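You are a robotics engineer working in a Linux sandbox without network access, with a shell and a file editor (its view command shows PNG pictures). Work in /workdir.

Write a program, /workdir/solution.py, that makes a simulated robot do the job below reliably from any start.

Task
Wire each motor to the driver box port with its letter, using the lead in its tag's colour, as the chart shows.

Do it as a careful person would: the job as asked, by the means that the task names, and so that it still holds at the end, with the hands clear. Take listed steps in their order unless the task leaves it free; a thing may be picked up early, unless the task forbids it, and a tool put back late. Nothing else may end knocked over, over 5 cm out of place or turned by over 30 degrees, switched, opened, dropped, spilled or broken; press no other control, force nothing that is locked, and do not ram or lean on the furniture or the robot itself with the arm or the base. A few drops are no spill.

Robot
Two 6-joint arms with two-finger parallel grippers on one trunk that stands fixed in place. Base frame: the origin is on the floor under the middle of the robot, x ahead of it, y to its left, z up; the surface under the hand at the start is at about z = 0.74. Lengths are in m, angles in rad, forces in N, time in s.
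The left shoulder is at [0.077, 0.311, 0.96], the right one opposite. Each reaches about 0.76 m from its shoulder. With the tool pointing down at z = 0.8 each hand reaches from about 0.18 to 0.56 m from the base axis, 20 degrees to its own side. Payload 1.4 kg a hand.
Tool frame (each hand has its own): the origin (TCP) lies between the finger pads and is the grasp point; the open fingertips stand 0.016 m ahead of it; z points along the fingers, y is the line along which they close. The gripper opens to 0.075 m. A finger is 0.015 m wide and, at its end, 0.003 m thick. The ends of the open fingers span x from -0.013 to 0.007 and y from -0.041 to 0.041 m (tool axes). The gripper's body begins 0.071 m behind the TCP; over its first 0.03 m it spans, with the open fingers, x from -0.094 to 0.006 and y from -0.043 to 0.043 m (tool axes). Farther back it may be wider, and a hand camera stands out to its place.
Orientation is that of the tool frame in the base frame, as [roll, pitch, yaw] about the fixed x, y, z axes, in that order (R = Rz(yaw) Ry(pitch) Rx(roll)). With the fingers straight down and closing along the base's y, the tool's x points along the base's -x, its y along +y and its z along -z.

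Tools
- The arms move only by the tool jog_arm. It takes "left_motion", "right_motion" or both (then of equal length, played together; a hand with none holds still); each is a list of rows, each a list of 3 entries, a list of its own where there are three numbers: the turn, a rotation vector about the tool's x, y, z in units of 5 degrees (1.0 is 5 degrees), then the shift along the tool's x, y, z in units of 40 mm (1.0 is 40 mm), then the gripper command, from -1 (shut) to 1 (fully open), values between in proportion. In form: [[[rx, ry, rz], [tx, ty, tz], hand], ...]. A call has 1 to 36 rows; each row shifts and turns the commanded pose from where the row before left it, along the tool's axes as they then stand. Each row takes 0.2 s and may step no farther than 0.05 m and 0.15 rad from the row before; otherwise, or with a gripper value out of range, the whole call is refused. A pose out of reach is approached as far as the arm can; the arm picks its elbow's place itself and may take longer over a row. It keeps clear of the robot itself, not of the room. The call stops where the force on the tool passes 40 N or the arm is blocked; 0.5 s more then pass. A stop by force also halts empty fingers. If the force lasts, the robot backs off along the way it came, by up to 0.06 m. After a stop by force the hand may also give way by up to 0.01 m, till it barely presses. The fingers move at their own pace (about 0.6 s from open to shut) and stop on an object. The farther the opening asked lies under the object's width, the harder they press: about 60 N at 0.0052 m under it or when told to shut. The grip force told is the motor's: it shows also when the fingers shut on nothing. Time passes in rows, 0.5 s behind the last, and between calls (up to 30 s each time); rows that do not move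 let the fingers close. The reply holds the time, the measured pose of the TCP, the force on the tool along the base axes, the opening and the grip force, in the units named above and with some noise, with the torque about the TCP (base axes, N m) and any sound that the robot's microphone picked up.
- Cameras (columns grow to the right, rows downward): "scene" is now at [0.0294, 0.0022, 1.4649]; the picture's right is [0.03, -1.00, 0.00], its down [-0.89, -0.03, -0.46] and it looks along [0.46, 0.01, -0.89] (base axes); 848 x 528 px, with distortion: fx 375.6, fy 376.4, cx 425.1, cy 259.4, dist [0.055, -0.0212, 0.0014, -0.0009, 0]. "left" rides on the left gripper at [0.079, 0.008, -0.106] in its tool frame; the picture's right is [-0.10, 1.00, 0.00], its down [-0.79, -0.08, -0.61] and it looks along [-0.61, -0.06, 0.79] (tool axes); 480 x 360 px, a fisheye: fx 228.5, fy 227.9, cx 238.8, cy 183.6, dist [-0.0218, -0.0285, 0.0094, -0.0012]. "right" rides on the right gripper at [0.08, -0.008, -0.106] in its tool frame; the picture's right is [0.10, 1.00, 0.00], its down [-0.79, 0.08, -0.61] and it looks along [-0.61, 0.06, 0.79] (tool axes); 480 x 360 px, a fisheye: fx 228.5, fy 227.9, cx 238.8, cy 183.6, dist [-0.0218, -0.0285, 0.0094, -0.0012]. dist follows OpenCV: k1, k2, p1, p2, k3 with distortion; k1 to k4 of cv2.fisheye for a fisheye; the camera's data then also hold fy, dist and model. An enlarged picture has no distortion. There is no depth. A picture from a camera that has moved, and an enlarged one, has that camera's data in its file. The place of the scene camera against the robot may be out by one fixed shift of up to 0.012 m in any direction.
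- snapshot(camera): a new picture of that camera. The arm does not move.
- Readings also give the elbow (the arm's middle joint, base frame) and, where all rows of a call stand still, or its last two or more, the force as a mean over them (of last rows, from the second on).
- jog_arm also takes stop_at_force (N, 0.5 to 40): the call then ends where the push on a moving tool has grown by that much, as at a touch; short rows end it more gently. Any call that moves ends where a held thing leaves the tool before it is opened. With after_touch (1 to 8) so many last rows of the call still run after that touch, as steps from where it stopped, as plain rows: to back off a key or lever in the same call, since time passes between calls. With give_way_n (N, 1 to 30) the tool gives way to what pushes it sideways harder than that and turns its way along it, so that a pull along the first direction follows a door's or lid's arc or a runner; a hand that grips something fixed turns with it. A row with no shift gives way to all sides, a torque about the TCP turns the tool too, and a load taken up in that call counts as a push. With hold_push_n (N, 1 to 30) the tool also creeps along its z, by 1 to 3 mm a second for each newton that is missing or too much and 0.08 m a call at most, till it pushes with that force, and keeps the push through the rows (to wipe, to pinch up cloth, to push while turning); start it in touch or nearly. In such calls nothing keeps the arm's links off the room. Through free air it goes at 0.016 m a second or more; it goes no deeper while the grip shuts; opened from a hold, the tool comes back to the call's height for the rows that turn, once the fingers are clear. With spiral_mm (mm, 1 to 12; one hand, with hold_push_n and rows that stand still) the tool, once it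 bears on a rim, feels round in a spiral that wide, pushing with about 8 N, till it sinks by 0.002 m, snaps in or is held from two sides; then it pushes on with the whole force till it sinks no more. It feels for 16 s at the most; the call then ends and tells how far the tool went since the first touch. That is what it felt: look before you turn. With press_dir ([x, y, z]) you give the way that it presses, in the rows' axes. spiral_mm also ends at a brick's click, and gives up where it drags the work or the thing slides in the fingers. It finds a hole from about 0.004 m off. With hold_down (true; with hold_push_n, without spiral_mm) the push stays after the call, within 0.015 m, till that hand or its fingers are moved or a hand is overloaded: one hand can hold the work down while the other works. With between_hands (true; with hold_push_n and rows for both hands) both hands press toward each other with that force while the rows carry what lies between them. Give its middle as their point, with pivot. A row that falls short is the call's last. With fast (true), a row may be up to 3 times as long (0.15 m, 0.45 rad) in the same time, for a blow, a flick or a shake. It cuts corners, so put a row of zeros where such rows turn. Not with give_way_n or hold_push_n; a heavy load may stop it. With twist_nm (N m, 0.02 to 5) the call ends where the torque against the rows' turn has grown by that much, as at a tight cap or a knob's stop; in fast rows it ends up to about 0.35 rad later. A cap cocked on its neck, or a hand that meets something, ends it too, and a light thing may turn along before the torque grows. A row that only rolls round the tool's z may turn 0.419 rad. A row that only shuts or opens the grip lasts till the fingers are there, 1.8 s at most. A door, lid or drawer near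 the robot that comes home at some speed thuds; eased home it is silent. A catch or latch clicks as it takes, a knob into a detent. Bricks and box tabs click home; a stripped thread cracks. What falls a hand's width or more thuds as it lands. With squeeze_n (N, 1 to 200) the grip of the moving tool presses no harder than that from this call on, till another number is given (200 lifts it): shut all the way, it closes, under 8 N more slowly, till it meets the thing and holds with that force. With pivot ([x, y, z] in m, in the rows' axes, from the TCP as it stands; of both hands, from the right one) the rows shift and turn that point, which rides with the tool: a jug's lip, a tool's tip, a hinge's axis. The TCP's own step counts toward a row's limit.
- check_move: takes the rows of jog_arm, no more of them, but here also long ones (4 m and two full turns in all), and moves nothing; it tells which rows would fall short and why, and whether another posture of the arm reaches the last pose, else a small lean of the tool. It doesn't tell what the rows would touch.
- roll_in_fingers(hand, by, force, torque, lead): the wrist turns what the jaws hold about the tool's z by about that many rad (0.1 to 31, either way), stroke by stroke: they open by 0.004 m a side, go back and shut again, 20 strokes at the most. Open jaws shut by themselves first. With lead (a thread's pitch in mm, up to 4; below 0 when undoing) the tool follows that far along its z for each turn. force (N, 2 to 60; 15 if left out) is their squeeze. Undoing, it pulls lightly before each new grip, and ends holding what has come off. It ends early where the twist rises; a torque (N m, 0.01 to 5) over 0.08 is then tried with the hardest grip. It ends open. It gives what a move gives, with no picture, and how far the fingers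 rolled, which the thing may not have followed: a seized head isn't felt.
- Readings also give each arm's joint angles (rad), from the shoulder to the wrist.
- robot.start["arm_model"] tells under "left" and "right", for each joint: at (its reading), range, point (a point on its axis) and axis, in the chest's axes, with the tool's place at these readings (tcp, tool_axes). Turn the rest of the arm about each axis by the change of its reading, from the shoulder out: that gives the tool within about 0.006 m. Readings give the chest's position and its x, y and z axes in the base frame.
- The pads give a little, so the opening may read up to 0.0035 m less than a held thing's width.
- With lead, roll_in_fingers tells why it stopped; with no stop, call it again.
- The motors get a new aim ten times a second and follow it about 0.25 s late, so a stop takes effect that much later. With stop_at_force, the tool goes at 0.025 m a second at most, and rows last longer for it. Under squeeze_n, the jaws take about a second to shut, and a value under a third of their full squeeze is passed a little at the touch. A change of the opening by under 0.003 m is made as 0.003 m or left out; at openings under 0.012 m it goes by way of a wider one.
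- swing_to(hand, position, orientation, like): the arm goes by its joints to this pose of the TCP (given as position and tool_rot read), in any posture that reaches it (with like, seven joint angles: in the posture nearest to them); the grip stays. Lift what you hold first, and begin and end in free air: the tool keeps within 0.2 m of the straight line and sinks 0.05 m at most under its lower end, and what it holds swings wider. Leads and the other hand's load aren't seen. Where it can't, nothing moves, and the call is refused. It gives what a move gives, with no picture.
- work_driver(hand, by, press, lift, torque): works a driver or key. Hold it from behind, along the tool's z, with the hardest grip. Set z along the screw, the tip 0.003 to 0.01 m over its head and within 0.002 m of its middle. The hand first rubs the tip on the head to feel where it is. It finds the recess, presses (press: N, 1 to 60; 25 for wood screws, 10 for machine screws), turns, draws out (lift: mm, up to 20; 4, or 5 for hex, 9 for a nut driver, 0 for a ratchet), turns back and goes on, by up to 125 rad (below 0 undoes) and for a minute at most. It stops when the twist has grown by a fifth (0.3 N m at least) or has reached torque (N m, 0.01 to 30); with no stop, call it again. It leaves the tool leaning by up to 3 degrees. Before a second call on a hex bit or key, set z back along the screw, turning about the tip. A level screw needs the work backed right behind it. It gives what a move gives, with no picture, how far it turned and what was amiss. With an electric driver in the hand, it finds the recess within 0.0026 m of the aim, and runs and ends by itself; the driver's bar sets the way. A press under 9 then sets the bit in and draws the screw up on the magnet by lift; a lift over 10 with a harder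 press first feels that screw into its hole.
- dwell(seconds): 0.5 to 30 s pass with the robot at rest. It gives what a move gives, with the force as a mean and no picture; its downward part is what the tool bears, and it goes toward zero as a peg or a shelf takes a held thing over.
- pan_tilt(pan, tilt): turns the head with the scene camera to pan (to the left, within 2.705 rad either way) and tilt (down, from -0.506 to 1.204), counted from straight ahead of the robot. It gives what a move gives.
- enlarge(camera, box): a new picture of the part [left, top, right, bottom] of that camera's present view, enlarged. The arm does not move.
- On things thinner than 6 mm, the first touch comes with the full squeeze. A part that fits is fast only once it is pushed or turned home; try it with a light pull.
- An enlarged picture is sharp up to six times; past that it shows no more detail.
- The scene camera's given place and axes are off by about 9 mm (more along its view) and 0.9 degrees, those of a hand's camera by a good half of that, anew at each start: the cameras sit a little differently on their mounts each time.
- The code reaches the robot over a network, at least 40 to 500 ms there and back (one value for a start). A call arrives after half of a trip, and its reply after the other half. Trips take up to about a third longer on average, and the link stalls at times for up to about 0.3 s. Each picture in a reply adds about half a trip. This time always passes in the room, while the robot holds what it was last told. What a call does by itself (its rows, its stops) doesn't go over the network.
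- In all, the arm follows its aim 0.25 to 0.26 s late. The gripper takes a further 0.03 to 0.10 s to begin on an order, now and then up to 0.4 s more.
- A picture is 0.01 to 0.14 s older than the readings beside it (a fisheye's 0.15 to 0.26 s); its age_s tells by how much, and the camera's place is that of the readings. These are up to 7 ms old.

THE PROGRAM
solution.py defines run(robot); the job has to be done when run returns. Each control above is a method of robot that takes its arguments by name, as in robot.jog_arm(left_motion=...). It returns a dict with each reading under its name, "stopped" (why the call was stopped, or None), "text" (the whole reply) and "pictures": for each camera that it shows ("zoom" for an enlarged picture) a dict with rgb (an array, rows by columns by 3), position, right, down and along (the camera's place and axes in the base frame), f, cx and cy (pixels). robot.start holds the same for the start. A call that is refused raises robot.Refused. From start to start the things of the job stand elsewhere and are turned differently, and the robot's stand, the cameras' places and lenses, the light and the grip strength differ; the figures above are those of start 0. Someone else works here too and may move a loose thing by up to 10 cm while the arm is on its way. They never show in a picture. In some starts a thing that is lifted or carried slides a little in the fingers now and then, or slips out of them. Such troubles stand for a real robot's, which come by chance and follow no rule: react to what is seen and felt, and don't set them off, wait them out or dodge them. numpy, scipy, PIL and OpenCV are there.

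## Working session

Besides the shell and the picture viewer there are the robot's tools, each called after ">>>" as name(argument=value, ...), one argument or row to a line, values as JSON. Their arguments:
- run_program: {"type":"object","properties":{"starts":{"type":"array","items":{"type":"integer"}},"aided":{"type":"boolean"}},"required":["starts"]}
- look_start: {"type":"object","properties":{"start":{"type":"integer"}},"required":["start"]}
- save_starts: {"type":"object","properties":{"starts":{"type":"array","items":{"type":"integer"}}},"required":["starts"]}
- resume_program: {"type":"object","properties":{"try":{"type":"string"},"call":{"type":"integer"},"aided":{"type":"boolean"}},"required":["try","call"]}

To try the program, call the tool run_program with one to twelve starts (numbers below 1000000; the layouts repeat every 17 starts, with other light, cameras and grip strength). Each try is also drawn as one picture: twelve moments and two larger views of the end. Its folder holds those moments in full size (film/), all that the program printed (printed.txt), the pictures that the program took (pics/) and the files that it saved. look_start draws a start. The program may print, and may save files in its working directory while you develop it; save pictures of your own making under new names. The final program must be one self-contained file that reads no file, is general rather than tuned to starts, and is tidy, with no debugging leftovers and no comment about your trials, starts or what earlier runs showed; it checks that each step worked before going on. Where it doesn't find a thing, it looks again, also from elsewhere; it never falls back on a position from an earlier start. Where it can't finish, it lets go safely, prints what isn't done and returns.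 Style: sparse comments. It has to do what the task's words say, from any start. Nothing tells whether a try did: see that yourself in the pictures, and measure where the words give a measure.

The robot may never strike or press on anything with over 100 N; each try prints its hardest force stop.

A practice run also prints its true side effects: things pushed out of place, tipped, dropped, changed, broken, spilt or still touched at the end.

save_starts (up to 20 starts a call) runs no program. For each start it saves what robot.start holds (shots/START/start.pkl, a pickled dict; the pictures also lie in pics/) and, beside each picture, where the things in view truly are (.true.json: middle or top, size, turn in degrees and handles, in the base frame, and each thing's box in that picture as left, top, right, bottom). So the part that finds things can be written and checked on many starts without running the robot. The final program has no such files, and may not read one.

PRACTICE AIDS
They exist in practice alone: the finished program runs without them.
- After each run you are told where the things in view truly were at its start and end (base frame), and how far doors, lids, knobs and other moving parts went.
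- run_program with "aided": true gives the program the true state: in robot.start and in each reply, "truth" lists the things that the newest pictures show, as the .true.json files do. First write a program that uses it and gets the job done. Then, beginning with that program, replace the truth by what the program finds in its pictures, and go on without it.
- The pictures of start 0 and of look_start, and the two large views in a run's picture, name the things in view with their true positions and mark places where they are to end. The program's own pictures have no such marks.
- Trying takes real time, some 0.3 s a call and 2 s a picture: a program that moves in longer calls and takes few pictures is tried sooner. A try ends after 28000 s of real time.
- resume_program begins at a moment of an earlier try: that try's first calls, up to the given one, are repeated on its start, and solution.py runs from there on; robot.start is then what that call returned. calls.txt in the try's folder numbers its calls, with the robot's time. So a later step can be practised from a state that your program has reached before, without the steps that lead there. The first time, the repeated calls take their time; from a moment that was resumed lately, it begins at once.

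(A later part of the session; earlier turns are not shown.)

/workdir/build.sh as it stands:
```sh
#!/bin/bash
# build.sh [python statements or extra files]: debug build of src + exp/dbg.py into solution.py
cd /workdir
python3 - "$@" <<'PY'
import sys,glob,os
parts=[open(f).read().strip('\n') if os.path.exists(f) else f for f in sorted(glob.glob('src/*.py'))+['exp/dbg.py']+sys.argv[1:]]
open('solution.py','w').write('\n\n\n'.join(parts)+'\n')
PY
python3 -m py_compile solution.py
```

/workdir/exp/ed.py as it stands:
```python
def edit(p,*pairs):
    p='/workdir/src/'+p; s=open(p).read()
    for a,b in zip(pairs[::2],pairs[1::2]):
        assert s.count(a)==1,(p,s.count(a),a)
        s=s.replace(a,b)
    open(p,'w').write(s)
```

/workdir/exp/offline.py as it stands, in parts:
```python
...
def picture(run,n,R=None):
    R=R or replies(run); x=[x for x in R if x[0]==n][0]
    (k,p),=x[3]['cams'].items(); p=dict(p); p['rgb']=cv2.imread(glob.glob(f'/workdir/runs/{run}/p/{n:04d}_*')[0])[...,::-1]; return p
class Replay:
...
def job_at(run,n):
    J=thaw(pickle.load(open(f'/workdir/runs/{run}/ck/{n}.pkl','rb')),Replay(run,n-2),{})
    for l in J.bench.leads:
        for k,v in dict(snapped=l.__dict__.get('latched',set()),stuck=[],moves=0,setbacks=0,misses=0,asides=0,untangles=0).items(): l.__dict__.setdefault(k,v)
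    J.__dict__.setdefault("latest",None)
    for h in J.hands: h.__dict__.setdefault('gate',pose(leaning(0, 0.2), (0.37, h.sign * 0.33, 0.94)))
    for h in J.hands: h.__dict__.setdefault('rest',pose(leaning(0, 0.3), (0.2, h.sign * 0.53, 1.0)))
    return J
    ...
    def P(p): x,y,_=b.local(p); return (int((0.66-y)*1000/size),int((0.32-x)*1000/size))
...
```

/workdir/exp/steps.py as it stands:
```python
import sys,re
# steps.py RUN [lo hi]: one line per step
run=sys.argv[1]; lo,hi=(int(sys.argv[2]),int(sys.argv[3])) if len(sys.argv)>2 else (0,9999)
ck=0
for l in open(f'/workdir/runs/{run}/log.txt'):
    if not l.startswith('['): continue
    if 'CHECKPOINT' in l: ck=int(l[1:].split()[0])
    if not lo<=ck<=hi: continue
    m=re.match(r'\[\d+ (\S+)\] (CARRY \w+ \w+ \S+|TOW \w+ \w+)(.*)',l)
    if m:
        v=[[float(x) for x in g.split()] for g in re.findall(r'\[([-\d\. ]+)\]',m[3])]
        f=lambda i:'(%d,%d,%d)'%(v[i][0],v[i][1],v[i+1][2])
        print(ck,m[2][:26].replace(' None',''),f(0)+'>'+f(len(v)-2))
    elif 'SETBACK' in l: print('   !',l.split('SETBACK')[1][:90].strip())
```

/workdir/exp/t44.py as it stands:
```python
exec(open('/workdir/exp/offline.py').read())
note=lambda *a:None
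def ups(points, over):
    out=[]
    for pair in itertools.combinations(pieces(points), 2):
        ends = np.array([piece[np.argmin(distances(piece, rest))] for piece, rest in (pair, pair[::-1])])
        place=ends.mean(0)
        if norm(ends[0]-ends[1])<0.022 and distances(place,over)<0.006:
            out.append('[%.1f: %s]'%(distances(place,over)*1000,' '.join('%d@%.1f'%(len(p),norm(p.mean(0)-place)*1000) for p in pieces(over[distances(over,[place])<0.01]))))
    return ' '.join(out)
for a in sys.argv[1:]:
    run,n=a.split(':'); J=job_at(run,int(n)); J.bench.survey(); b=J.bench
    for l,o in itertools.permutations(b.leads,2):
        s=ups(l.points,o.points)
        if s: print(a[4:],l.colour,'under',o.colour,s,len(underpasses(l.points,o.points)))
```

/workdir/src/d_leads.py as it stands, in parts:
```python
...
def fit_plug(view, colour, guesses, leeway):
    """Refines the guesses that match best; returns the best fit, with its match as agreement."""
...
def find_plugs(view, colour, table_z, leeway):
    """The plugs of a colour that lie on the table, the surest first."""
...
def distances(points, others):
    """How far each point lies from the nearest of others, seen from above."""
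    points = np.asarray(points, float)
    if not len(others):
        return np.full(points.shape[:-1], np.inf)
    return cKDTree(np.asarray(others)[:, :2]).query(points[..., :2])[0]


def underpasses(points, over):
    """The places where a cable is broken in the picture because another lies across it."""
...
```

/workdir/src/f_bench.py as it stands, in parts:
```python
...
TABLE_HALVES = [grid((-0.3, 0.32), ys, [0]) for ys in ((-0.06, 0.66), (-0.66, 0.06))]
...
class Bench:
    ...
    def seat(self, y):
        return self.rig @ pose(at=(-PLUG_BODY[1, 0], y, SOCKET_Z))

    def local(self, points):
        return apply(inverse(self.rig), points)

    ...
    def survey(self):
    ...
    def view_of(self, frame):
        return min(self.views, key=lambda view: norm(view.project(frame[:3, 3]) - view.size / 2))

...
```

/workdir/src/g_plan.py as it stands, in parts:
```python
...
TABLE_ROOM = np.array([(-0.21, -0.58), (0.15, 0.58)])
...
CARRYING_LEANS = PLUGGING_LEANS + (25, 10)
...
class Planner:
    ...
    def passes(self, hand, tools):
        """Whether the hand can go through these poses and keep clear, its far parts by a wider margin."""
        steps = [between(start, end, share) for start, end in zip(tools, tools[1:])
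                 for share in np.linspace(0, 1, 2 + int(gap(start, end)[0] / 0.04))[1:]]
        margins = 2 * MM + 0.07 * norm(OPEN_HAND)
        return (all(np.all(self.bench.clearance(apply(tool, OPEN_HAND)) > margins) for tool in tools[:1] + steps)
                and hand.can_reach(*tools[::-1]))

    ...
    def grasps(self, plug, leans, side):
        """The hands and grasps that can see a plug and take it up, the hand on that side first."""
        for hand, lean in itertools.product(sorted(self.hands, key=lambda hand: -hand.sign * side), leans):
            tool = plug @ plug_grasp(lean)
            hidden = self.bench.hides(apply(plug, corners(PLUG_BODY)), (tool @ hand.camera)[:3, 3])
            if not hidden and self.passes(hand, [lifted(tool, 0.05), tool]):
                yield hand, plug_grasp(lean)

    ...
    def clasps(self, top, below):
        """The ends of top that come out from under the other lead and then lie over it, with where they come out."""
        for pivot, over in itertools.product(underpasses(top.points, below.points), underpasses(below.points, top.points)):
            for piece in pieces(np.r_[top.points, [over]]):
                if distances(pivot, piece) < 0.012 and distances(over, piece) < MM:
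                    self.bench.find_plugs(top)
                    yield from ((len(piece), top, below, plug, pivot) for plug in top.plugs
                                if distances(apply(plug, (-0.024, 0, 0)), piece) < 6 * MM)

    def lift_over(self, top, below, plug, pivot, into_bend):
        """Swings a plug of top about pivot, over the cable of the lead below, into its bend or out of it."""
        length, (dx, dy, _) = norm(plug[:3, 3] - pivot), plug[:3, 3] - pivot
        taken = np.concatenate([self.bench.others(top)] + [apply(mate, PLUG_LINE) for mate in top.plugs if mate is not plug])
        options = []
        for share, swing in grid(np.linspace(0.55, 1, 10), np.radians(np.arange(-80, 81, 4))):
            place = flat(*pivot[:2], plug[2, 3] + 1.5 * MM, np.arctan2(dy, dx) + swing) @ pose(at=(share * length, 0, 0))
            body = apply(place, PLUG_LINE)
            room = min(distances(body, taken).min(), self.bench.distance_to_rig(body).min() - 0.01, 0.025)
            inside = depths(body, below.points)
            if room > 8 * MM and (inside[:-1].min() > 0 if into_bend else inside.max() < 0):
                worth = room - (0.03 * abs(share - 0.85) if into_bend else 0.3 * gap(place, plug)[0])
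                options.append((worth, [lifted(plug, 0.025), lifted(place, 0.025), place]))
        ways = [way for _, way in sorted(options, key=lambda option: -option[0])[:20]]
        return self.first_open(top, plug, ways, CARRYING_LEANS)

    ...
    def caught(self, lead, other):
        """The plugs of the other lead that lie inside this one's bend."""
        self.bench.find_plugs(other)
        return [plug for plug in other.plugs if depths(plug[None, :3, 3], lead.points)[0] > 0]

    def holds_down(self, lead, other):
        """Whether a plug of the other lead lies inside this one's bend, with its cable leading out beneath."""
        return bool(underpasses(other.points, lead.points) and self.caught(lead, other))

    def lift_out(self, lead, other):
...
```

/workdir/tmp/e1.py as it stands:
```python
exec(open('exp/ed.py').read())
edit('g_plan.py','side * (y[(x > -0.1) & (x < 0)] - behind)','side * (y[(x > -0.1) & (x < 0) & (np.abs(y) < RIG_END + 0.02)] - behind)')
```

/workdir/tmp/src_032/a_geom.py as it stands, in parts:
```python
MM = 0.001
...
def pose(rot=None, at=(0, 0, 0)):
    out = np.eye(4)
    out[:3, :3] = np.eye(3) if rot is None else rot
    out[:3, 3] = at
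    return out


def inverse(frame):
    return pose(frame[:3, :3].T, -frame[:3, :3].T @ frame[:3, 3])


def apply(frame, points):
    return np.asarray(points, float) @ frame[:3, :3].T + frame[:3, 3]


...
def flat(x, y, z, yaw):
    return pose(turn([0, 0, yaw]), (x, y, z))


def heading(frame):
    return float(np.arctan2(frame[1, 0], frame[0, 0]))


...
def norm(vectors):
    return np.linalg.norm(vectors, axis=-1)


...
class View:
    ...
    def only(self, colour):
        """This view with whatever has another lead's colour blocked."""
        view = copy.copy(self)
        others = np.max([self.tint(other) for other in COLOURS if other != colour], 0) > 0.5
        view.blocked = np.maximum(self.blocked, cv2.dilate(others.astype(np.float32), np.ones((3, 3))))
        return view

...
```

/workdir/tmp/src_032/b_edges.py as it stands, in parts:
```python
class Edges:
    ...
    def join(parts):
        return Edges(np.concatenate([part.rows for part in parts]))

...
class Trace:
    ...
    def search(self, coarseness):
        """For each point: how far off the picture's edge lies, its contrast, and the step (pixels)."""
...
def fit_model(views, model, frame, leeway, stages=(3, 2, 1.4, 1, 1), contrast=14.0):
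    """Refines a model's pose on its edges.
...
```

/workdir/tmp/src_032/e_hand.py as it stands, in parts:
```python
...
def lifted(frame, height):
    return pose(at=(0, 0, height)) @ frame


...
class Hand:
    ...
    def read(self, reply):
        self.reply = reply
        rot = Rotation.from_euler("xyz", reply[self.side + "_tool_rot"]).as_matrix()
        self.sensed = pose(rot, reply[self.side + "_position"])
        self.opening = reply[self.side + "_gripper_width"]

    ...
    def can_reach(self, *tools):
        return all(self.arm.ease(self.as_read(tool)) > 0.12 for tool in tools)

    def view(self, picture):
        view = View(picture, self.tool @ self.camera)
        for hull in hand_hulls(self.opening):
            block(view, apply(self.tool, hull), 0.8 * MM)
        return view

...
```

View /workdir/tmp/a.png

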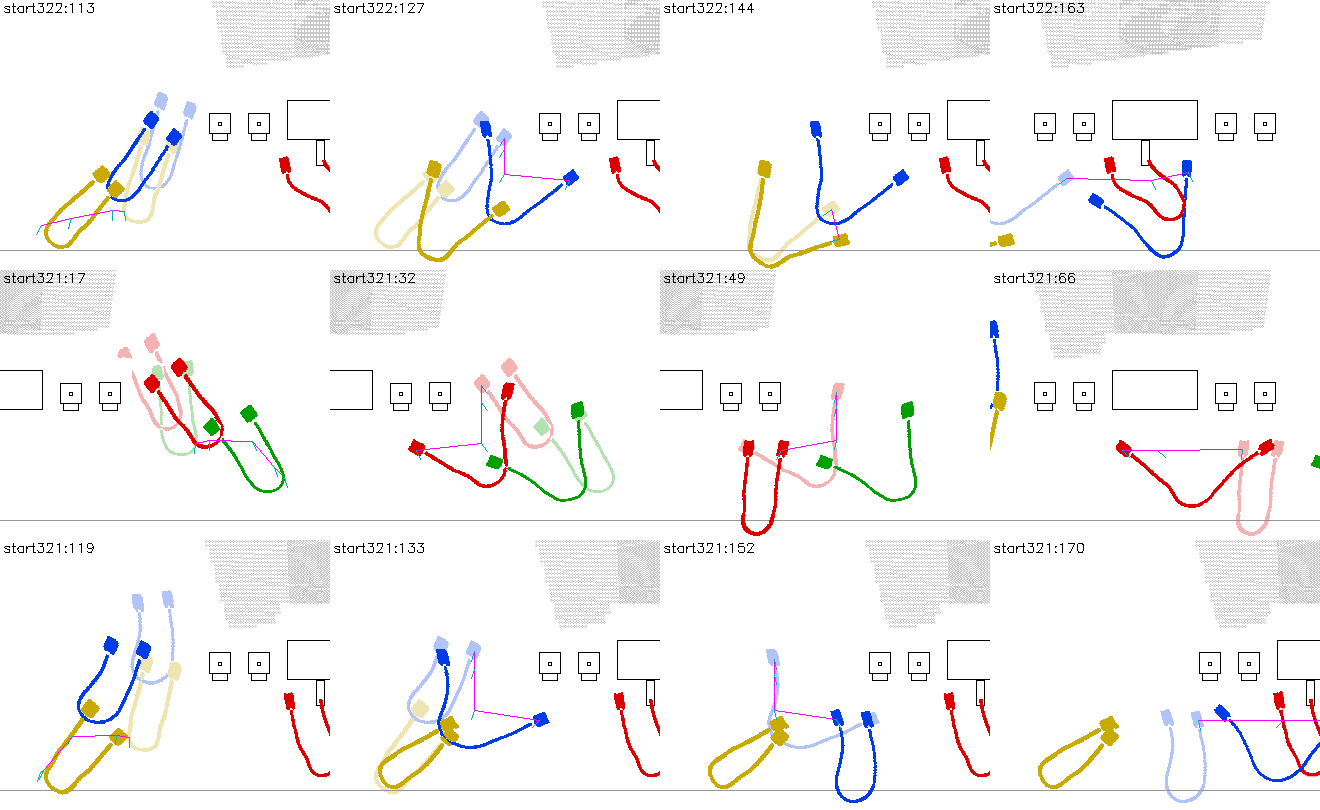

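```bash
cd /workdir && python3 exp/t44.py 032_start322:127 && python3 - <<'E'
exec(open('exp/ed.py').read())
edit('g_plan.py',
'''        return bool(underpasses(other.points, lead.points) and self.caught(lead, other))
''','''        beneath = distances(np.reshape(underpasses(other.points, lead.points), (-1, 3)), underpasses(lead.points, other.points))
        return bool(np.any(beneath > 0.02) and self.caught(lead, other))
''',
'''                if distances(pivot, piece) < 0.012 and distances(over, piece) < MM:''',
'''                if distances(pivot, piece) < 0.012 and distances(over, piece) < MM and norm(over - pivot) > 0.02:''',
'''            if room > 8 * MM and (inside[:-1].min() > 0 if into_bend else inside.max() < 0):''',
'''            on_table = self.bench.local(body)[:, 0].min() > TABLE_ROOM[0, 0] + 0.02
            if on_table and room > 8 * MM and (inside[:-1].min() > 0 if into_bend else inside.max() < 0):''')
E
python3 exp/t7.py 032_start322:127:blue 032_start322:163:blue 032_start321:32:red 032_start321:133:blue 032_start312:17:red 030_start125:17:red; cat > /tmp/q.py <<'E'
exec(open('/workdir/exp/offline.py').read())
note=lambda *a:None
J=job_at('032_start322',163); J.bench.survey(); P=J.planner; b=J.bench; l=b.leads[3]; b.find_plugs(l); plug=min(l.plugs,key=lambda p:b.local(p[:3,3])[1])
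for hand,g in P.grasps(plug,CARRYING_LEANS,0.17):
    out=[]
    for x,y,yaw in [(-80,-66,-45),(-105,-66,-45),(-80,-76,-45),(-80,-66,-25),(-80,-66,0)]:
        t=b.rig@flat(x/1000,y/1000,0.008,np.radians(yaw))@g; out.append((hand.can_reach(t),P.passes(hand,[lifted(t,0.047),t])))
    print(hand.side,round(np.degrees(np.arcsin(g[0,2]))),out)
E
python3 /tmp/q.py
```

```text
start322:127 yellow under blue [1.7: 23@6.1] 0
start322:127 blue under yellow [0.5: 135@4.4] 1
start322:127:blue blue 2 CARRY yellow left lean 40 None (-101,426,-43)>(-155,435,-69) 7.9s
start322:163:blue blue 2 CARRY blue left lean 40 None (-77,177,-54)>(-65,-66,25) 1.6s
start321:32:red red 2 CARRY red right lean 40 None (49,-302,36)>(-79,-172,24) 2.3s
start321:133:blue blue 2 CARRY blue left lean 40 None (56,370,-22)>(-79,240,-45) 4.5s
start312:17:red red 2 CARRY green right lean 40 None (76,-379,-29)>(53,-299,5) 2.7s
start125:17:red red 2 CARRY green right lean 40 None (75,-379,-29)>(53,-300,5) 2.9s
left 40 [(True, True), (True, True), (True, True), (True, True), (True, True)]
left 45 [(True, True), (True, True), (True, True), (True, True), (True, True)]
left 35 [(True, True), (True, True), (True, True), (True, True), (True, True)]
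left 25 [(True, True), (True, True), (True, True), (True, True), (True, True)]
left 10 [(True, True), (True, True), (True, False), (True, True), (True, True)]
```

```bash
cd /workdir && ./build.sh "LIMIT=1100"
```

```text
(no output)
```

>>> run_program(
  starts=[350,367,384,342,359,356,343,344,347,348,351,352],
)

```text
start 350: the program ran to its end; ended at 670 s after 487 calls; force stops 0; side effects: none; picture: runs/033_start350/film.png
truly, at the start (base frame, m): red lead middle [0.567, -0.348, 0.743]; red plug middle [0.663, -0.306, 0.746], turned -119.0 degrees; red plug middle [0.633, -0.358, 0.746], turned -119.0 degrees; yellow lead middle [0.41, 0.277, 0.743]; yellow plug middle [0.493, 0.341, 0.746], turned -70.0 degrees; yellow plug middle [0.514, 0.284, 0.746], turned -70.0 degrees; green lead middle [0.464, -0.456, 0.743]; green plug middle [0.522, -0.541, 0.746], turned -129.0 degrees; green plug middle [0.56, -0.494, 0.746], turned -129.0 degrees; blue lead middle [0.511, 0.161, 0.744]; blue plug middle [0.563, 0.072, 0.746], turned -88.0 degrees; blue plug middle [0.561, 0.132, 0.746], turned -88.0 degrees
truly, at the end (base frame, m): red lead middle [0.368, 0.005, 0.759]; red plug middle [0.447, 0.12, 0.776], turned -90.0 degrees; red plug middle [0.447, -0.081, 0.775], turned -91.0 degrees; yellow lead middle [0.35, 0.002, 0.759]; yellow plug middle [0.447, 0.042, 0.776], turned -90.0 degrees; yellow plug middle [0.447, -0.043, 0.776], turned -90.0 degrees; green lead middle [0.35, -0.202, 0.759]; green plug middle [0.447, -0.242, 0.776], turned -90.0 degrees; green plug middle [0.447, -0.157, 0.776], turned -89.0 degrees; blue lead middle [0.376, -0.199, 0.76]; blue plug middle [0.446, -0.32, 0.776], turned -90.0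 degrees; blue plug middle [0.447, -0.119, 0.776], turned -90.0 degrees

start 367: the program ran to its end; ended at 929 s after 593 calls; force stops 0; side effects: none; picture: runs/033_start367/film.png
truly, at the start (base frame, m): red lead middle [0.567, -0.348, 0.743]; red plug middle [0.663, -0.306, 0.746], turned -119.0 degrees; red plug middle [0.633, -0.358, 0.746], turned -119.0 degrees; yellow lead middle [0.41, 0.277, 0.743]; yellow plug middle [0.493, 0.341, 0.746], turned -70.0 degrees; yellow plug middle [0.514, 0.284, 0.746], turned -70.0 degrees; green lead middle [0.464, -0.456, 0.743]; green plug middle [0.522, -0.541, 0.746], turned -129.0 degrees; green plug middle [0.56, -0.494, 0.746], turned -129.0 degrees; blue lead middle [0.511, 0.161, 0.744]; blue plug middle [0.563, 0.072, 0.746], turned -88.0 degrees; blue plug middle [0.561, 0.132, 0.746], turned -88.0 degrees
truly, at the end (base frame, m): red lead middle [0.368, 0.005, 0.759]; red plug middle [0.447, 0.12, 0.776], turned -90.0 degrees; red plug middle [0.447, -0.081, 0.776], turned -90.0 degrees; yellow lead middle [0.35, 0.001, 0.759]; yellow plug middle [0.447, 0.042, 0.776], turned -90.0 degrees; yellow plug middle [0.447, -0.043, 0.776], turned -90.0 degrees; green lead middle [0.35, -0.201, 0.759]; green plug middle [0.447, -0.242, 0.776], turned -90.0 degrees; green plug middle [0.447, -0.157, 0.776], turned -90.0 degrees; blue lead middle [0.376, -0.199, 0.76]; blue plug middle [0.447, -0.32, 0.776], turned -90.0 degrees; blue plug middle [0.447, -0.119, 0.776], turned -89.0 degrees

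start 384: the program ran to its end; ended at 564 s after 478 calls; force stops 0; side effects: none; picture: runs/033_start384/film.png
truly, at the start (base frame, m): red lead middle [0.567, -0.348, 0.743]; red plug middle [0.663, -0.306, 0.746], turned -119.0 degrees; red plug middle [0.633, -0.358, 0.746], turned -119.0 degrees; yellow lead middle [0.41, 0.277, 0.743]; yellow plug middle [0.493, 0.341, 0.746], turned -70.0 degrees; yellow plug middle [0.514, 0.284, 0.746], turned -70.0 degrees; green lead middle [0.464, -0.456, 0.743]; green plug middle [0.522, -0.541, 0.746], turned -129.0 degrees; green plug middle [0.56, -0.494, 0.746], turned -129.0 degrees; blue lead middle [0.511, 0.161, 0.744]; blue plug middle [0.563, 0.072, 0.746], turned -88.0 degrees; blue plug middle [0.561, 0.132, 0.746], turned -88.0 degrees
truly, at the end (base frame, m): red lead middle [0.368, 0.005, 0.759]; red plug middle [0.447, 0.12, 0.776], turned -90.0 degrees; red plug middle [0.447, -0.081, 0.776], turned -90.0 degrees; yellow lead middle [0.35, -0.002, 0.759]; yellow plug middle [0.447, 0.042, 0.776], turned -90.0 degrees; yellow plug middle [0.447, -0.043, 0.776], turned -90.0 degrees; green lead middle [0.35, -0.202, 0.758]; green plug middle [0.447, -0.242, 0.776], turned -90.0 degrees; green plug middle [0.446, -0.157, 0.776], turned -90.0 degrees; blue lead middle [0.376, -0.199, 0.76]; blue plug middle [0.447, -0.32, 0.776], turned -90.0 degrees; blue plug middle [0.447, -0.12, 0.776], turned -89.0 degrees

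start 342: the program ran to its end; ended at 439 s after 394 calls; force stops 0; side effects: none; picture: runs/033_start342/film.png
truly, at the start (base frame, m): red lead middle [0.566, -0.311, 0.743]; red plug middle [0.669, -0.287, 0.746], turned -127.0 degrees; red plug middle [0.632, -0.335, 0.746], turned -127.0 degrees; yellow lead middle [0.421, 0.391, 0.743]; yellow plug middle [0.522, 0.414, 0.746], turned -94.0 degrees; yellow plug middle [0.518, 0.354, 0.746], turned -94.0 degrees; green lead middle [0.365, -0.513, 0.743]; green plug middle [0.463, -0.478, 0.746], turned -53.0 degrees; green plug middle [0.427, -0.43, 0.746], turned -53.0 degrees; blue lead middle [0.398, 0.274, 0.743]; blue plug middle [0.497, 0.245, 0.746], turned -89.0 degrees; blue plug middle [0.497, 0.305, 0.746], turned -89.0 degrees
truly, at the end (base frame, m): red lead middle [0.366, 0.057, 0.759]; red plug middle [0.447, 0.17, 0.776], turned -90.0 degrees; red plug middle [0.446, -0.03, 0.776], turned -95.0 degrees; yellow lead middle [0.35, 0.049, 0.759]; yellow plug middle [0.447, 0.092, 0.776], turned -90.0 degrees; yellow plug middle [0.447, 0.007, 0.776], turned -90.0 degrees; green lead middle [0.35, -0.149, 0.759]; green plug middle [0.447, -0.192, 0.776], turned -90.0 degrees; green plug middle [0.447, -0.107, 0.776], turned -90.0 degrees; blue lead middle [0.361, -0.171, 0.759]; blue plug middle [0.447, -0.27, 0.776], turned -90.0 degrees; blue plug middle [0.447, -0.07, 0.776], turned -87.0 degrees

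start 359: the program ran to its end; ended at 435 s after 376 calls; force stops 0; side effects: none; picture: runs/033_start359/film.png
truly, at the start (base frame, m): red lead middle [0.566, -0.311, 0.743]; red plug middle [0.669, -0.287, 0.746], turned -127.0 degrees; red plug middle [0.632, -0.335, 0.746], turned -127.0 degrees; yellow lead middle [0.421, 0.391, 0.743]; yellow plug middle [0.522, 0.414, 0.746], turned -94.0 degrees; yellow plug middle [0.518, 0.354, 0.746], turned -94.0 degrees; green lead middle [0.365, -0.513, 0.743]; green plug middle [0.463, -0.478, 0.746], turned -53.0 degrees; green plug middle [0.427, -0.43, 0.746], turned -53.0 degrees; blue lead middle [0.398, 0.274, 0.743]; blue plug middle [0.497, 0.245, 0.746], turned -89.0 degrees; blue plug middle [0.497, 0.305, 0.746], turned -89.0 degrees
truly, at the end (base frame, m): red lead middle [0.367, 0.055, 0.759]; red plug middle [0.447, 0.17, 0.776], turned -90.0 degrees; red plug middle [0.447, -0.031, 0.776], turned -90.0 degrees; yellow lead middle [0.35, 0.05, 0.759]; yellow plug middle [0.447, 0.092, 0.776], turned -90.0 degrees; yellow plug middle [0.446, 0.007, 0.776], turned -91.0 degrees; green lead middle [0.35, -0.149, 0.759]; green plug middle [0.447, -0.192, 0.776], turned -90.0 degrees; green plug middle [0.447, -0.107, 0.776], turned -90.0 degrees; blue lead middle [0.362, -0.17, 0.759]; blue plug middle [0.447, -0.27, 0.776], turned -90.0 degrees; blue plug middle [0.447, -0.069, 0.776], turned -89.0 degrees

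start 356: the program ran to its end; ended at 508 s after 449 calls; force stops 0; side effects: none; picture: runs/033_start356/film.png
truly, at the start (base frame, m): red lead middle [0.499, -0.329, 0.744]; red plug middle [0.607, -0.307, 0.746], turned -116.0 degrees; red plug middle [0.58, -0.361, 0.746], turned -116.0 degrees; yellow lead middle [0.362, 0.322, 0.744]; yellow plug middle [0.464, 0.32, 0.746], turned -108.0 degrees; yellow plug middle [0.448, 0.263, 0.747], turned -110.0 degrees; green lead middle [0.485, -0.4, 0.743]; green plug middle [0.559, -0.472, 0.746], turned -118.0 degrees; green plug middle [0.586, -0.419, 0.746], turned -118.0 degrees; blue lead middle [0.431, 0.287, 0.743]; blue plug middle [0.516, 0.229, 0.746], turned -107.0 degrees; blue plug middle [0.535, 0.286, 0.746], turned -108.0 degrees
truly, at the end (base frame, m): red lead middle [0.366, 0.058, 0.759]; red plug middle [0.447, 0.17, 0.775], turned -90.0 degrees; red plug middle [0.447, -0.031, 0.776], turned -90.0 degrees; yellow lead middle [0.35, 0.048, 0.759]; yellow plug middle [0.447, 0.092, 0.776], turned -90.0 degrees; yellow plug middle [0.447, 0.007, 0.776], turned -90.0 degrees; green lead middle [0.35, -0.149, 0.759]; green plug middle [0.447, -0.192, 0.776], turned -90.0 degrees; green plug middle [0.447, -0.107, 0.776], turned -90.0 degrees; blue lead middle [0.362, -0.17, 0.759]; blue plug middle [0.447, -0.27, 0.776], turned -90.0 degrees; blue plug middle [0.447, -0.069, 0.776], turned -89.0 degrees

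start 343: the program ran to its end; ended at 433 s after 355 calls; force stops 0; side effects: none; picture: runs/033_start343/film.png
truly, at the start (base frame, m): red lead middle [0.491, -0.382, 0.743]; red plug middle [0.597, -0.38, 0.746], turned -109.0 degrees; red plug middle [0.577, -0.437, 0.746], turned -109.0 degrees; yellow lead middle [0.421, 0.331, 0.743]; yellow plug middle [0.517, 0.37, 0.746], turned -85.0 degrees; yellow plug middle [0.522, 0.31, 0.746], turned -85.0 degrees; green lead middle [0.406, -0.524, 0.743]; green plug middle [0.508, -0.537, 0.746], turned -81.0 degrees; green plug middle [0.498, -0.478, 0.746], turned -81.0 degrees; blue lead middle [0.562, 0.197, 0.743]; blue plug middle [0.623, 0.11, 0.746], turned -120.0 degrees; blue plug middle [0.654, 0.161, 0.746], turned -120.0 degrees
truly, at the end (base frame, m): red lead middle [0.412, 0.016, 0.759]; red plug middle [0.497, 0.12, 0.776], turned -90.0 degrees; red plug middle [0.497, -0.081, 0.776], turned -90.0 degrees; yellow lead middle [0.4, 0.0, 0.759]; yellow plug middle [0.497, 0.042, 0.776], turned -91.0 degrees; yellow plug middle [0.497, -0.043, 0.776], turned -90.0 degrees; green lead middle [0.4, -0.2, 0.759]; green plug middle [0.497, -0.242, 0.776], turned -90.0 degrees; green plug middle [0.497, -0.157, 0.776], turned -90.0 degrees; blue lead middle [0.413, -0.215, 0.759]; blue plug middle [0.497, -0.32, 0.776], turned -90.0 degrees; blue plug middle [0.497, -0.12, 0.776], turned -89.0 degrees

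start 344: the program ran to its end; ended at 389 s after 361 calls; force stops 0; side effects: none; picture: runs/033_start344/film.png
truly, at the start (base frame, m): red lead middle [0.578, -0.357, 0.743]; red plug middle [0.673, -0.317, 0.746], turned -84.0 degrees; red plug middle [0.68, -0.377, 0.746], turned -84.0 degrees; yellow lead middle [0.272, 0.385, 0.743]; yellow plug middle [0.372, 0.414, 0.746], turned -91.0 degrees; yellow plug middle [0.371, 0.354, 0.746], turned -91.0 degrees; green lead middle [0.404, -0.54, 0.743]; green plug middle [0.507, -0.535, 0.746], turned -70.0 degrees; green plug middle [0.487, -0.478, 0.746], turned -70.0 degrees; blue lead middle [0.43, 0.307, 0.743]; blue plug middle [0.512, 0.249, 0.746], turned -114.0 degrees; blue plug middle [0.536, 0.304, 0.746], turned -114.0 degrees
truly, at the end (base frame, m): red lead middle [0.362, 0.069, 0.758]; red plug middle [0.447, 0.17, 0.776], turned -90.0 degrees; red plug middle [0.447, -0.031, 0.776], turned -90.0 degrees; yellow lead middle [0.35, 0.05, 0.759]; yellow plug middle [0.447, 0.092, 0.776], turned -91.0 degrees; yellow plug middle [0.447, 0.007, 0.776], turned -90.0 degrees; green lead middle [0.35, -0.15, 0.759]; green plug middle [0.447, -0.192, 0.776], turned -90.0 degrees; green plug middle [0.446, -0.107, 0.776], turned -90.0 degrees; blue lead middle [0.362, -0.172, 0.759]; blue plug middle [0.447, -0.27, 0.776], turned -90.0 degrees; blue plug middle [0.447, -0.069, 0.776], turned -90.0 degrees

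start 347: the program ran to its end; ended at 603 s after 379 calls; force stops 0; side effects: none; picture: runs/033_start347/film.png
truly, at the start (base frame, m): red lead middle [0.573, -0.321, 0.743]; red plug middle [0.676, -0.314, 0.746], turned -103.0 degrees; red plug middle [0.663, -0.373, 0.746], turned -103.0 degrees; yellow lead middle [0.412, 0.503, 0.743]; yellow plug middle [0.512, 0.474, 0.746], turned -123.0 degrees; yellow plug middle [0.479, 0.424, 0.746], turned -123.0 degrees; green lead middle [0.424, -0.5, 0.743]; green plug middle [0.524, -0.474, 0.746], turned -59.0 degrees; green plug middle [0.493, -0.423, 0.746], turned -59.0 degrees; blue lead middle [0.58, 0.343, 0.743]; blue plug middle [0.677, 0.308, 0.746], turned -93.0 degrees; blue plug middle [0.681, 0.368, 0.746], turned -93.0 degrees
truly, at the end (base frame, m): red lead middle [0.412, 0.119, 0.758]; red plug middle [0.497, 0.22, 0.776], turned -90.0 degrees; red plug middle [0.497, 0.019, 0.776], turned -90.0 degrees; yellow lead middle [0.4, 0.099, 0.759]; yellow plug middle [0.497, 0.142, 0.776], turned -90.0 degrees; yellow plug middle [0.497, 0.057, 0.776], turned -90.0 degrees; green lead middle [0.4, -0.099, 0.759]; green plug middle [0.497, -0.142, 0.776], turned -90.0 degrees; green plug middle [0.497, -0.057, 0.776], turned -90.0 degrees; blue lead middle [0.412, -0.12, 0.759]; blue plug middle [0.497, -0.22, 0.776], turned -90.0 degrees; blue plug middle [0.497, -0.019, 0.776], turned -90.0 degrees
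Trying again: the green plug is held badly

start 348: the program ran to its end; ended at 471 s after 427 calls; force stops 0; side effects: none; picture: runs/033_start348/film.png
truly, at the start (base frame, m): red lead middle [0.395, -0.217, 0.743]; red plug middle [0.493, -0.183, 0.746], turned -87.0 degrees; red plug middle [0.496, -0.243, 0.746], turned -87.0 degrees; yellow lead middle [0.443, 0.468, 0.743]; yellow plug middle [0.512, 0.545, 0.746], turned -59.0 degrees; yellow plug middle [0.544, 0.494, 0.746], turned -59.0 degrees; green lead middle [0.357, -0.35, 0.743]; green plug middle [0.452, -0.389, 0.746], turned -95.0 degrees; green plug middle [0.458, -0.329, 0.746], turned -95.0 degrees; blue lead middle [0.583, 0.383, 0.743]; blue plug middle [0.689, 0.382, 0.746], turned -69.0 degrees; blue plug middle [0.667, 0.438, 0.746], turned -69.0 degrees
truly, at the end (base frame, m): red lead middle [0.362, 0.217, 0.759]; red plug middle [0.447, 0.319, 0.776], turned -87.0 degrees; red plug middle [0.447, 0.119, 0.776], turned -90.0 degrees; yellow lead middle [0.35, 0.2, 0.759]; yellow plug middle [0.447, 0.242, 0.776], turned -90.0 degrees; yellow plug middle [0.447, 0.157, 0.776], turned -90.0 degrees; green lead middle [0.35, 0.0, 0.758]; green plug middle [0.447, -0.042, 0.776], turned -90.0 degrees; green plug middle [0.447, 0.043, 0.776], turned -90.0 degrees; blue lead middle [0.362, -0.017, 0.759]; blue plug middle [0.447, -0.12, 0.776], turned -90.0 degrees; blue plug middle [0.447, 0.081, 0.776], turned -90.0 degrees

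start 351: the program ran to its end; ended at 385 s after 352 calls; force stops 0; side effects: none; picture: runs/033_start351/film.png
truly, at the start (base frame, m): red lead middle [0.496, -0.357, 0.743]; red plug middle [0.578, -0.304, 0.746], turned -64.0 degrees; red plug middle [0.604, -0.358, 0.746], turned -64.0 degrees; yellow lead middle [0.351, 0.483, 0.743]; yellow plug middle [0.455, 0.479, 0.746], turned -109.0 degrees; yellow plug middle [0.436, 0.423, 0.746], turned -109.0 degrees; green lead middle [0.349, -0.415, 0.743]; green plug middle [0.444, -0.456, 0.746], turned -96.0 degrees; green plug middle [0.45, -0.396, 0.746], turned -96.0 degrees; blue lead middle [0.421, 0.322, 0.743]; blue plug middle [0.525, 0.316, 0.746], turned -76.0 degrees; blue plug middle [0.511, 0.375, 0.746], turned -76.0 degrees
truly, at the end (base frame, m): red lead middle [0.363, 0.124, 0.759]; red plug middle [0.447, 0.22, 0.776], turned -90.0 degrees; red plug middle [0.447, 0.019, 0.776], turned -91.0 degrees; yellow lead middle [0.35, 0.1, 0.759]; yellow plug middle [0.447, 0.142, 0.776], turned -90.0 degrees; yellow plug middle [0.447, 0.057, 0.776], turned -90.0 degrees; green lead middle [0.35, -0.1, 0.759]; green plug middle [0.447, -0.142, 0.776], turned -90.0 degrees; green plug middle [0.447, -0.057, 0.776], turned -90.0 degrees; blue lead middle [0.362, -0.12, 0.759]; blue plug middle [0.447, -0.22, 0.776], turned -90.0 degrees; blue plug middle [0.447, -0.019, 0.776], turned -90.0 degrees

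start 352: the program ran to its end; ended at 398 s after 371 calls; force stops 0; side effects: none; picture: runs/033_start352/film.png
truly, at the start (base frame, m): red lead middle [0.491, -0.299, 0.743]; red plug middle [0.596, -0.307, 0.746], turned -116.0 degrees; red plug middle [0.57, -0.361, 0.746], turned -116.0 degrees; yellow lead middle [0.277, 0.458, 0.743]; yellow plug middle [0.38, 0.455, 0.746], turned -109.0 degrees; yellow plug middle [0.361, 0.398, 0.746], turned -109.0 degrees; green lead middle [0.32, -0.417, 0.743]; green plug middle [0.399, -0.483, 0.746], turned -113.0 degrees; green plug middle [0.422, -0.428, 0.746], turned -113.0 degrees; blue lead middle [0.581, 0.28, 0.743]; blue plug middle [0.675, 0.236, 0.746], turned -98.0 degrees; blue plug middle [0.683, 0.296, 0.746], turned -98.0 degrees
truly, at the end (base frame, m): red lead middle [0.362, 0.116, 0.758]; red plug middle [0.447, 0.22, 0.776], turned -90.0 degrees; red plug middle [0.447, 0.019, 0.776], turned -90.0 degrees; yellow lead middle [0.35, 0.099, 0.759]; yellow plug middle [0.447, 0.142, 0.776], turned -90.0 degrees; yellow plug middle [0.447, 0.057, 0.776], turned -90.0 degrees; green lead middle [0.35, -0.1, 0.759]; green plug middle [0.447, -0.142, 0.776], turned -90.0 degrees; green plug middle [0.447, -0.057, 0.776], turned -90.0 degrees; blue lead middle [0.362, -0.12, 0.759]; blue plug middle [0.447, -0.22, 0.776], turned -90.0 degrees; blue plug middle [0.447, -0.019, 0.776], turned -90.0 degrees
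```

```bash
cd /workdir && cp -r src tmp/src_033 && cat > exp/t46.py <<'E'
import sys,re,collections
# per insertion: forces tried, snapped?
for run in sys.argv[1:]:
    out=[];cur=None
    for l in open(f'/workdir/runs/{run}/log.txt'):
        m=re.search(r'CARRY (\w+) (\w+) (-?0\.\d+)',l)
        if m: cur=[m[1][0]+('p' if abs(float(m[3]))<0.1 else 'm')+':']; out.append(cur)
        elif 'touched' in l: cur.append('t')
        elif 'pushed' in l: cur.append(re.search(r'\] (\d+) ',l.split('pushed')[1])[1]+('S' if l.strip().endswith('True') else ','))
    print(run[4:],' '.join(''.join(c) for c in out))
E
python3 exp/t46.py $(ls runs | grep -E "03[23]_" | grep -v 333); cat > exp/t47.py <<'E'
exec(open('/workdir/exp/offline.py').read())
note=lambda *a:None
for a in sys.argv[1:]:
    run,col,y=a.split(':'); y=float(y); out=[]
    for ck in sorted(int(f.split('/')[-1][:-4]) for f in glob.glob(f'/workdir/runs/{run}/ck/*.pkl')):
        J=job_at(run,ck); b=J.bench; l=[l for l in b.leads if l.colour==col][0]
        if not any(abs(s-y)<1e-3 for s in l.seated): continue
        b.views=[b.picture(apply(b.rig,h)) for h in TABLE_HALVES]; view=b.view_of(b.seat(y))
        rig=fit_model([view],b.model,b.rig,[0.002]*3+[0.005]*3,stages=(1.4,1)).frame; seat=rig@inverse(b.rig)@b.seat(y)
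        fit=fit_plug(view.only(col),col,[seat@pose(at=(-2*MM,0,0))],[0.005,0.003,0.0003,0.02,0.02,0.15]); T=inverse(seat)@fit.frame
        out.append('%d:(%.1f,%.1f,%.0f)'%(ck,T[0,3]*1000,T[1,3]*1000,np.degrees(heading(T))))
    print(a,*out)
E
python3 exp/t47.py 033_start342:red:0.019 033_start342:blue:-0.019 033_start348:red:0.22 032_start316:blue:-0.019
```

```text
start306 rp:t11,15S bp:t11,t11S rm:t11,15S bm:t11S yp:t11,15S ym:t11S gp:t11S gm:t11S
start307 rp:t11S bp:t11,15S rm:t11,15S bm:t11S yp:t11,15S ym:t11S gp:t11,15S gm:t11S
start311 rp:t11S bp:t11,15S rm:t11S bm:t11S yp:t11S ym:t11S gp:t11,tt11,15S gm:t11S
start312 rp:t11S bp:t11,15S rm:t11S bm:t11S yp:t11,15S ym:t11S gp:t11,15S gm:t11S
start315 rp:t11S bp:t11S rm:t11S bm:t11S yp:t11,15S ym:t11S gp:t11,t11,t11,t11,15S gm:t11S
start316 rp:t11S bp:t11S rm: rm:t11S bm:t11S yp:t11,15S ym:t11S gp:t11S gm:t11S
start319 rp:t11S bp:t11,15S rm:t11,15S bm:t11S yp:t11S ym:t11S gp:t11S gm:t11S
start320 rp:t11,15S bp:t11S rm:t11S bm:t11S yp:t11S ym:t11S gp:t11S gm:t11S
start321 rp:t11,15S bp:t11S rm:t11S bm:t11S yp:t11S ym:t11S gp:t11,15S gm:t11S
start322 rp:t11,15S bp:t11S rm:t11S bm:t11S yp:t11,15S ym:t11S gp:t11,15S gm:t11S
start329 rp:t11S bp:t11S rm:t11S bm:t11S yp:t11S ym:t11S gp:t11S gm:t11S
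start342 rp:t11S bp:t11S bm:t11S rm:tt11S yp:t11,15S ym:t11S gp:t11,15S gm:t11S
start343 rp:t11S bp:t11S bm:t11S rm:t11S yp:t11,15S ym:t11S gp:t11S gm:t11S
start344 rp:t11,15S bp:t11S bm:t11S rm:t11S yp:t11,15S ym:t11S gp:t11S gm:t11S
start347 rp:t11,15S bp:t11,15S bm:t11S rm:t11S yp:t11,15S ym:t11S gp:t11S gm: gm:t11S
start348 rp:t11,15S bp:t11,15S bm:t11S rm:t11S yp:t11,15S ym:t11,15S gp:t11,t11,t11,t11,15S gm:t11,15S
start350 rp:t11S bp:t11,15S bm:t11S rm:t11,15S yp:tt11,15S ym:t11S gp:t11S gm:t11,15S
start351 rp:t11,15S bp:t11,15S bm:t11S rm:t11,15S yp:t11,15S ym:t11S gp:t11S gm:t11S
start352 rp:t11,15S bp:t11,15S bm:t11S rm:t11S yp:t11S ym:t11S gp:t11S gm:t11S
start356 rp:t11S bp:t11S bm:t11S rm:t11S yp:t11,15S ym:t11S gp:t11S gm:t11S
start359 rp:t11,15S bp:t11S bm:t11S rm:t11S yp:t11S ym:t11S gp:t11S gm:t11S
start367 rp:t11,15S bp:t11,15S bm:t11S rm:t11S yp:t11,15S ym:t11,15S gp:t11,15S gm:t11S
start384 rp:t11,15S bp:t11S bm:t11,15S rm:t11S yp:t11S ym:t11S gp:t11S gm:t11S
033_start342:red:0.019 115:(-0.8,-0.5,0) 132:(-1.0,-0.5,-1) 166:(-0.7,-0.6,-1) 200:(-0.8,0.7,-1) 247:(-0.7,1.4,-3) 287:(-0.9,1.6,-4) 319:(-0.7,1.5,-4) 357:(-0.8,1.6,-5) 394:(-0.8,1.3,-3)
033_start342:blue:-0.019 166:(-0.3,-0.4,-0) 200:(-0.2,-1.2,1) 247:(-0.2,-1.2,2) 287:(-0.2,-1.2,2) 319:(-0.3,-1.2,2) 357:(-0.3,-1.3,2) 394:(-0.3,-1.2,2)
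033_start348:red:0.22 226:(-0.3,-0.9,4) 264:(-0.2,-0.8,4) 304:(-0.3,-0.8,5) 390:(-0.4,-0.6,5) 427:(-0.3,-0.7,5)
032_start316:blue:-0.019 247:(-0.3,-0.2,-2) 273:(-0.5,0.6,-5) 310:(-0.4,0.6,-5) 344:(-0.5,-1.6,3) 382:(-0.5,-1.5,3) 421:(-0.5,-1.5,3) 455:(-0.6,-1.6,3) 489:(-0.6,-1.6,4)
```

```bash
cd /workdir && grep -B9 -A1 "SETBACK" runs/033_start347/log.txt | cut -c1-170; grep -h " seen " runs/03[0-3]_*/log.txt | grep -v SETBACK | sed -E 's/.*seen//' | python3 -c "
import sys,re,numpy as np
d=np.array([[float(x) for x in re.findall(r'-?[\d.]+',l)[:6]] for l in sys.stdin]); print(len(d),np.percentile(np.linalg.norm(d[:,:3],axis=1),[50,90,99,100]).round(), np.percentile(abs(d[:,5]),[50,90,99,100]))"; grep -h "SETBACK" runs/0{27,28,29,30,31,32,33}_*/log.txt | sed -E 's/.*SETBACK//; s/(red|blue|green|yellow|left|right)//g' | cut -c1-70 | sort | uniq -c | sort -rn
```

```text
[328 523s] CARRY green right -0.14200000000000002 [-108.5 -256.7    6.5] [  0.    0.  -65.5] [-108.5 -256.7   55. ] [  0.    0.  -65.5] [ -80. -162.   55.] [0. 0. 0.] [ -
[330 531s]  seen [-4.4 -6.5  3.9] [-2.4 -2.9 -1.2] 1.00 0.92
[332 533s]  plug 1.00 0.88 [ -3.1  -2.7 -65.6] miss [ 1.9 -2.  15.1]
[334 536s]  plug 0.87 0.91 [ -2.4  -2.8 -64.5] miss [ 1.1 -0.9  0.8]
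[337 539s]   held [-3.3  0.1 -0.1] [-0.5 -0.1 -0. ] 1.00 37 0.0148
[339 544s]  wide rig 0.74 300
[340 544s]  rig 0.63 83 [0.3 0.1 0.1] moved at socket [0.2 0.2 0.1]
[340 544s]   offset [10.8 15.2 10.1] [-1.6 -3.4 -0.9]
[340 544s]   held [-2.1  0.3 -0.8] [ 0.1 -9.3 -0. ] 1.00 40 0.0148
[340 544s] SETBACK the green plug is held badly 
[347 555s] CHECKPOINT 347 
636 [ 5. 12. 20. 42.] [ 0.7    2.2    5.575 18.7  ]
     18  the  cable is not where it was seen 
     16  the  plug is not where it was seen 
     13  the  plug is not in the fingers as it should be
     13  the  lead is out of sight or reach 
     10  the fingers do not get around the  plug 
      9  the  plug is no longer between the fingers 
      7  the fingers do not get around the  plug
      6  the fingers missed the  cable 
      3  the  plug is no longer between the fingers
      3  the  plug did not go into its socket 
      2  the fingers missed the  cable
      2  the  plug is not where it was seen
      2  the  plug is held badly 
      2  the  plug is held badly
      1  the  plug did not go into its socket
      1  the  arm did not get there: stopped in row 20 ( hand): the force on t
      1  the  arm did not get there: stopped in row 2 ( hand): the force on th
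      1  the  arm did not get there: stopped in row 19 ( hand): the force on t
      1  the  arm did not get there: stopped in row 1 ( hand): the force on th
```

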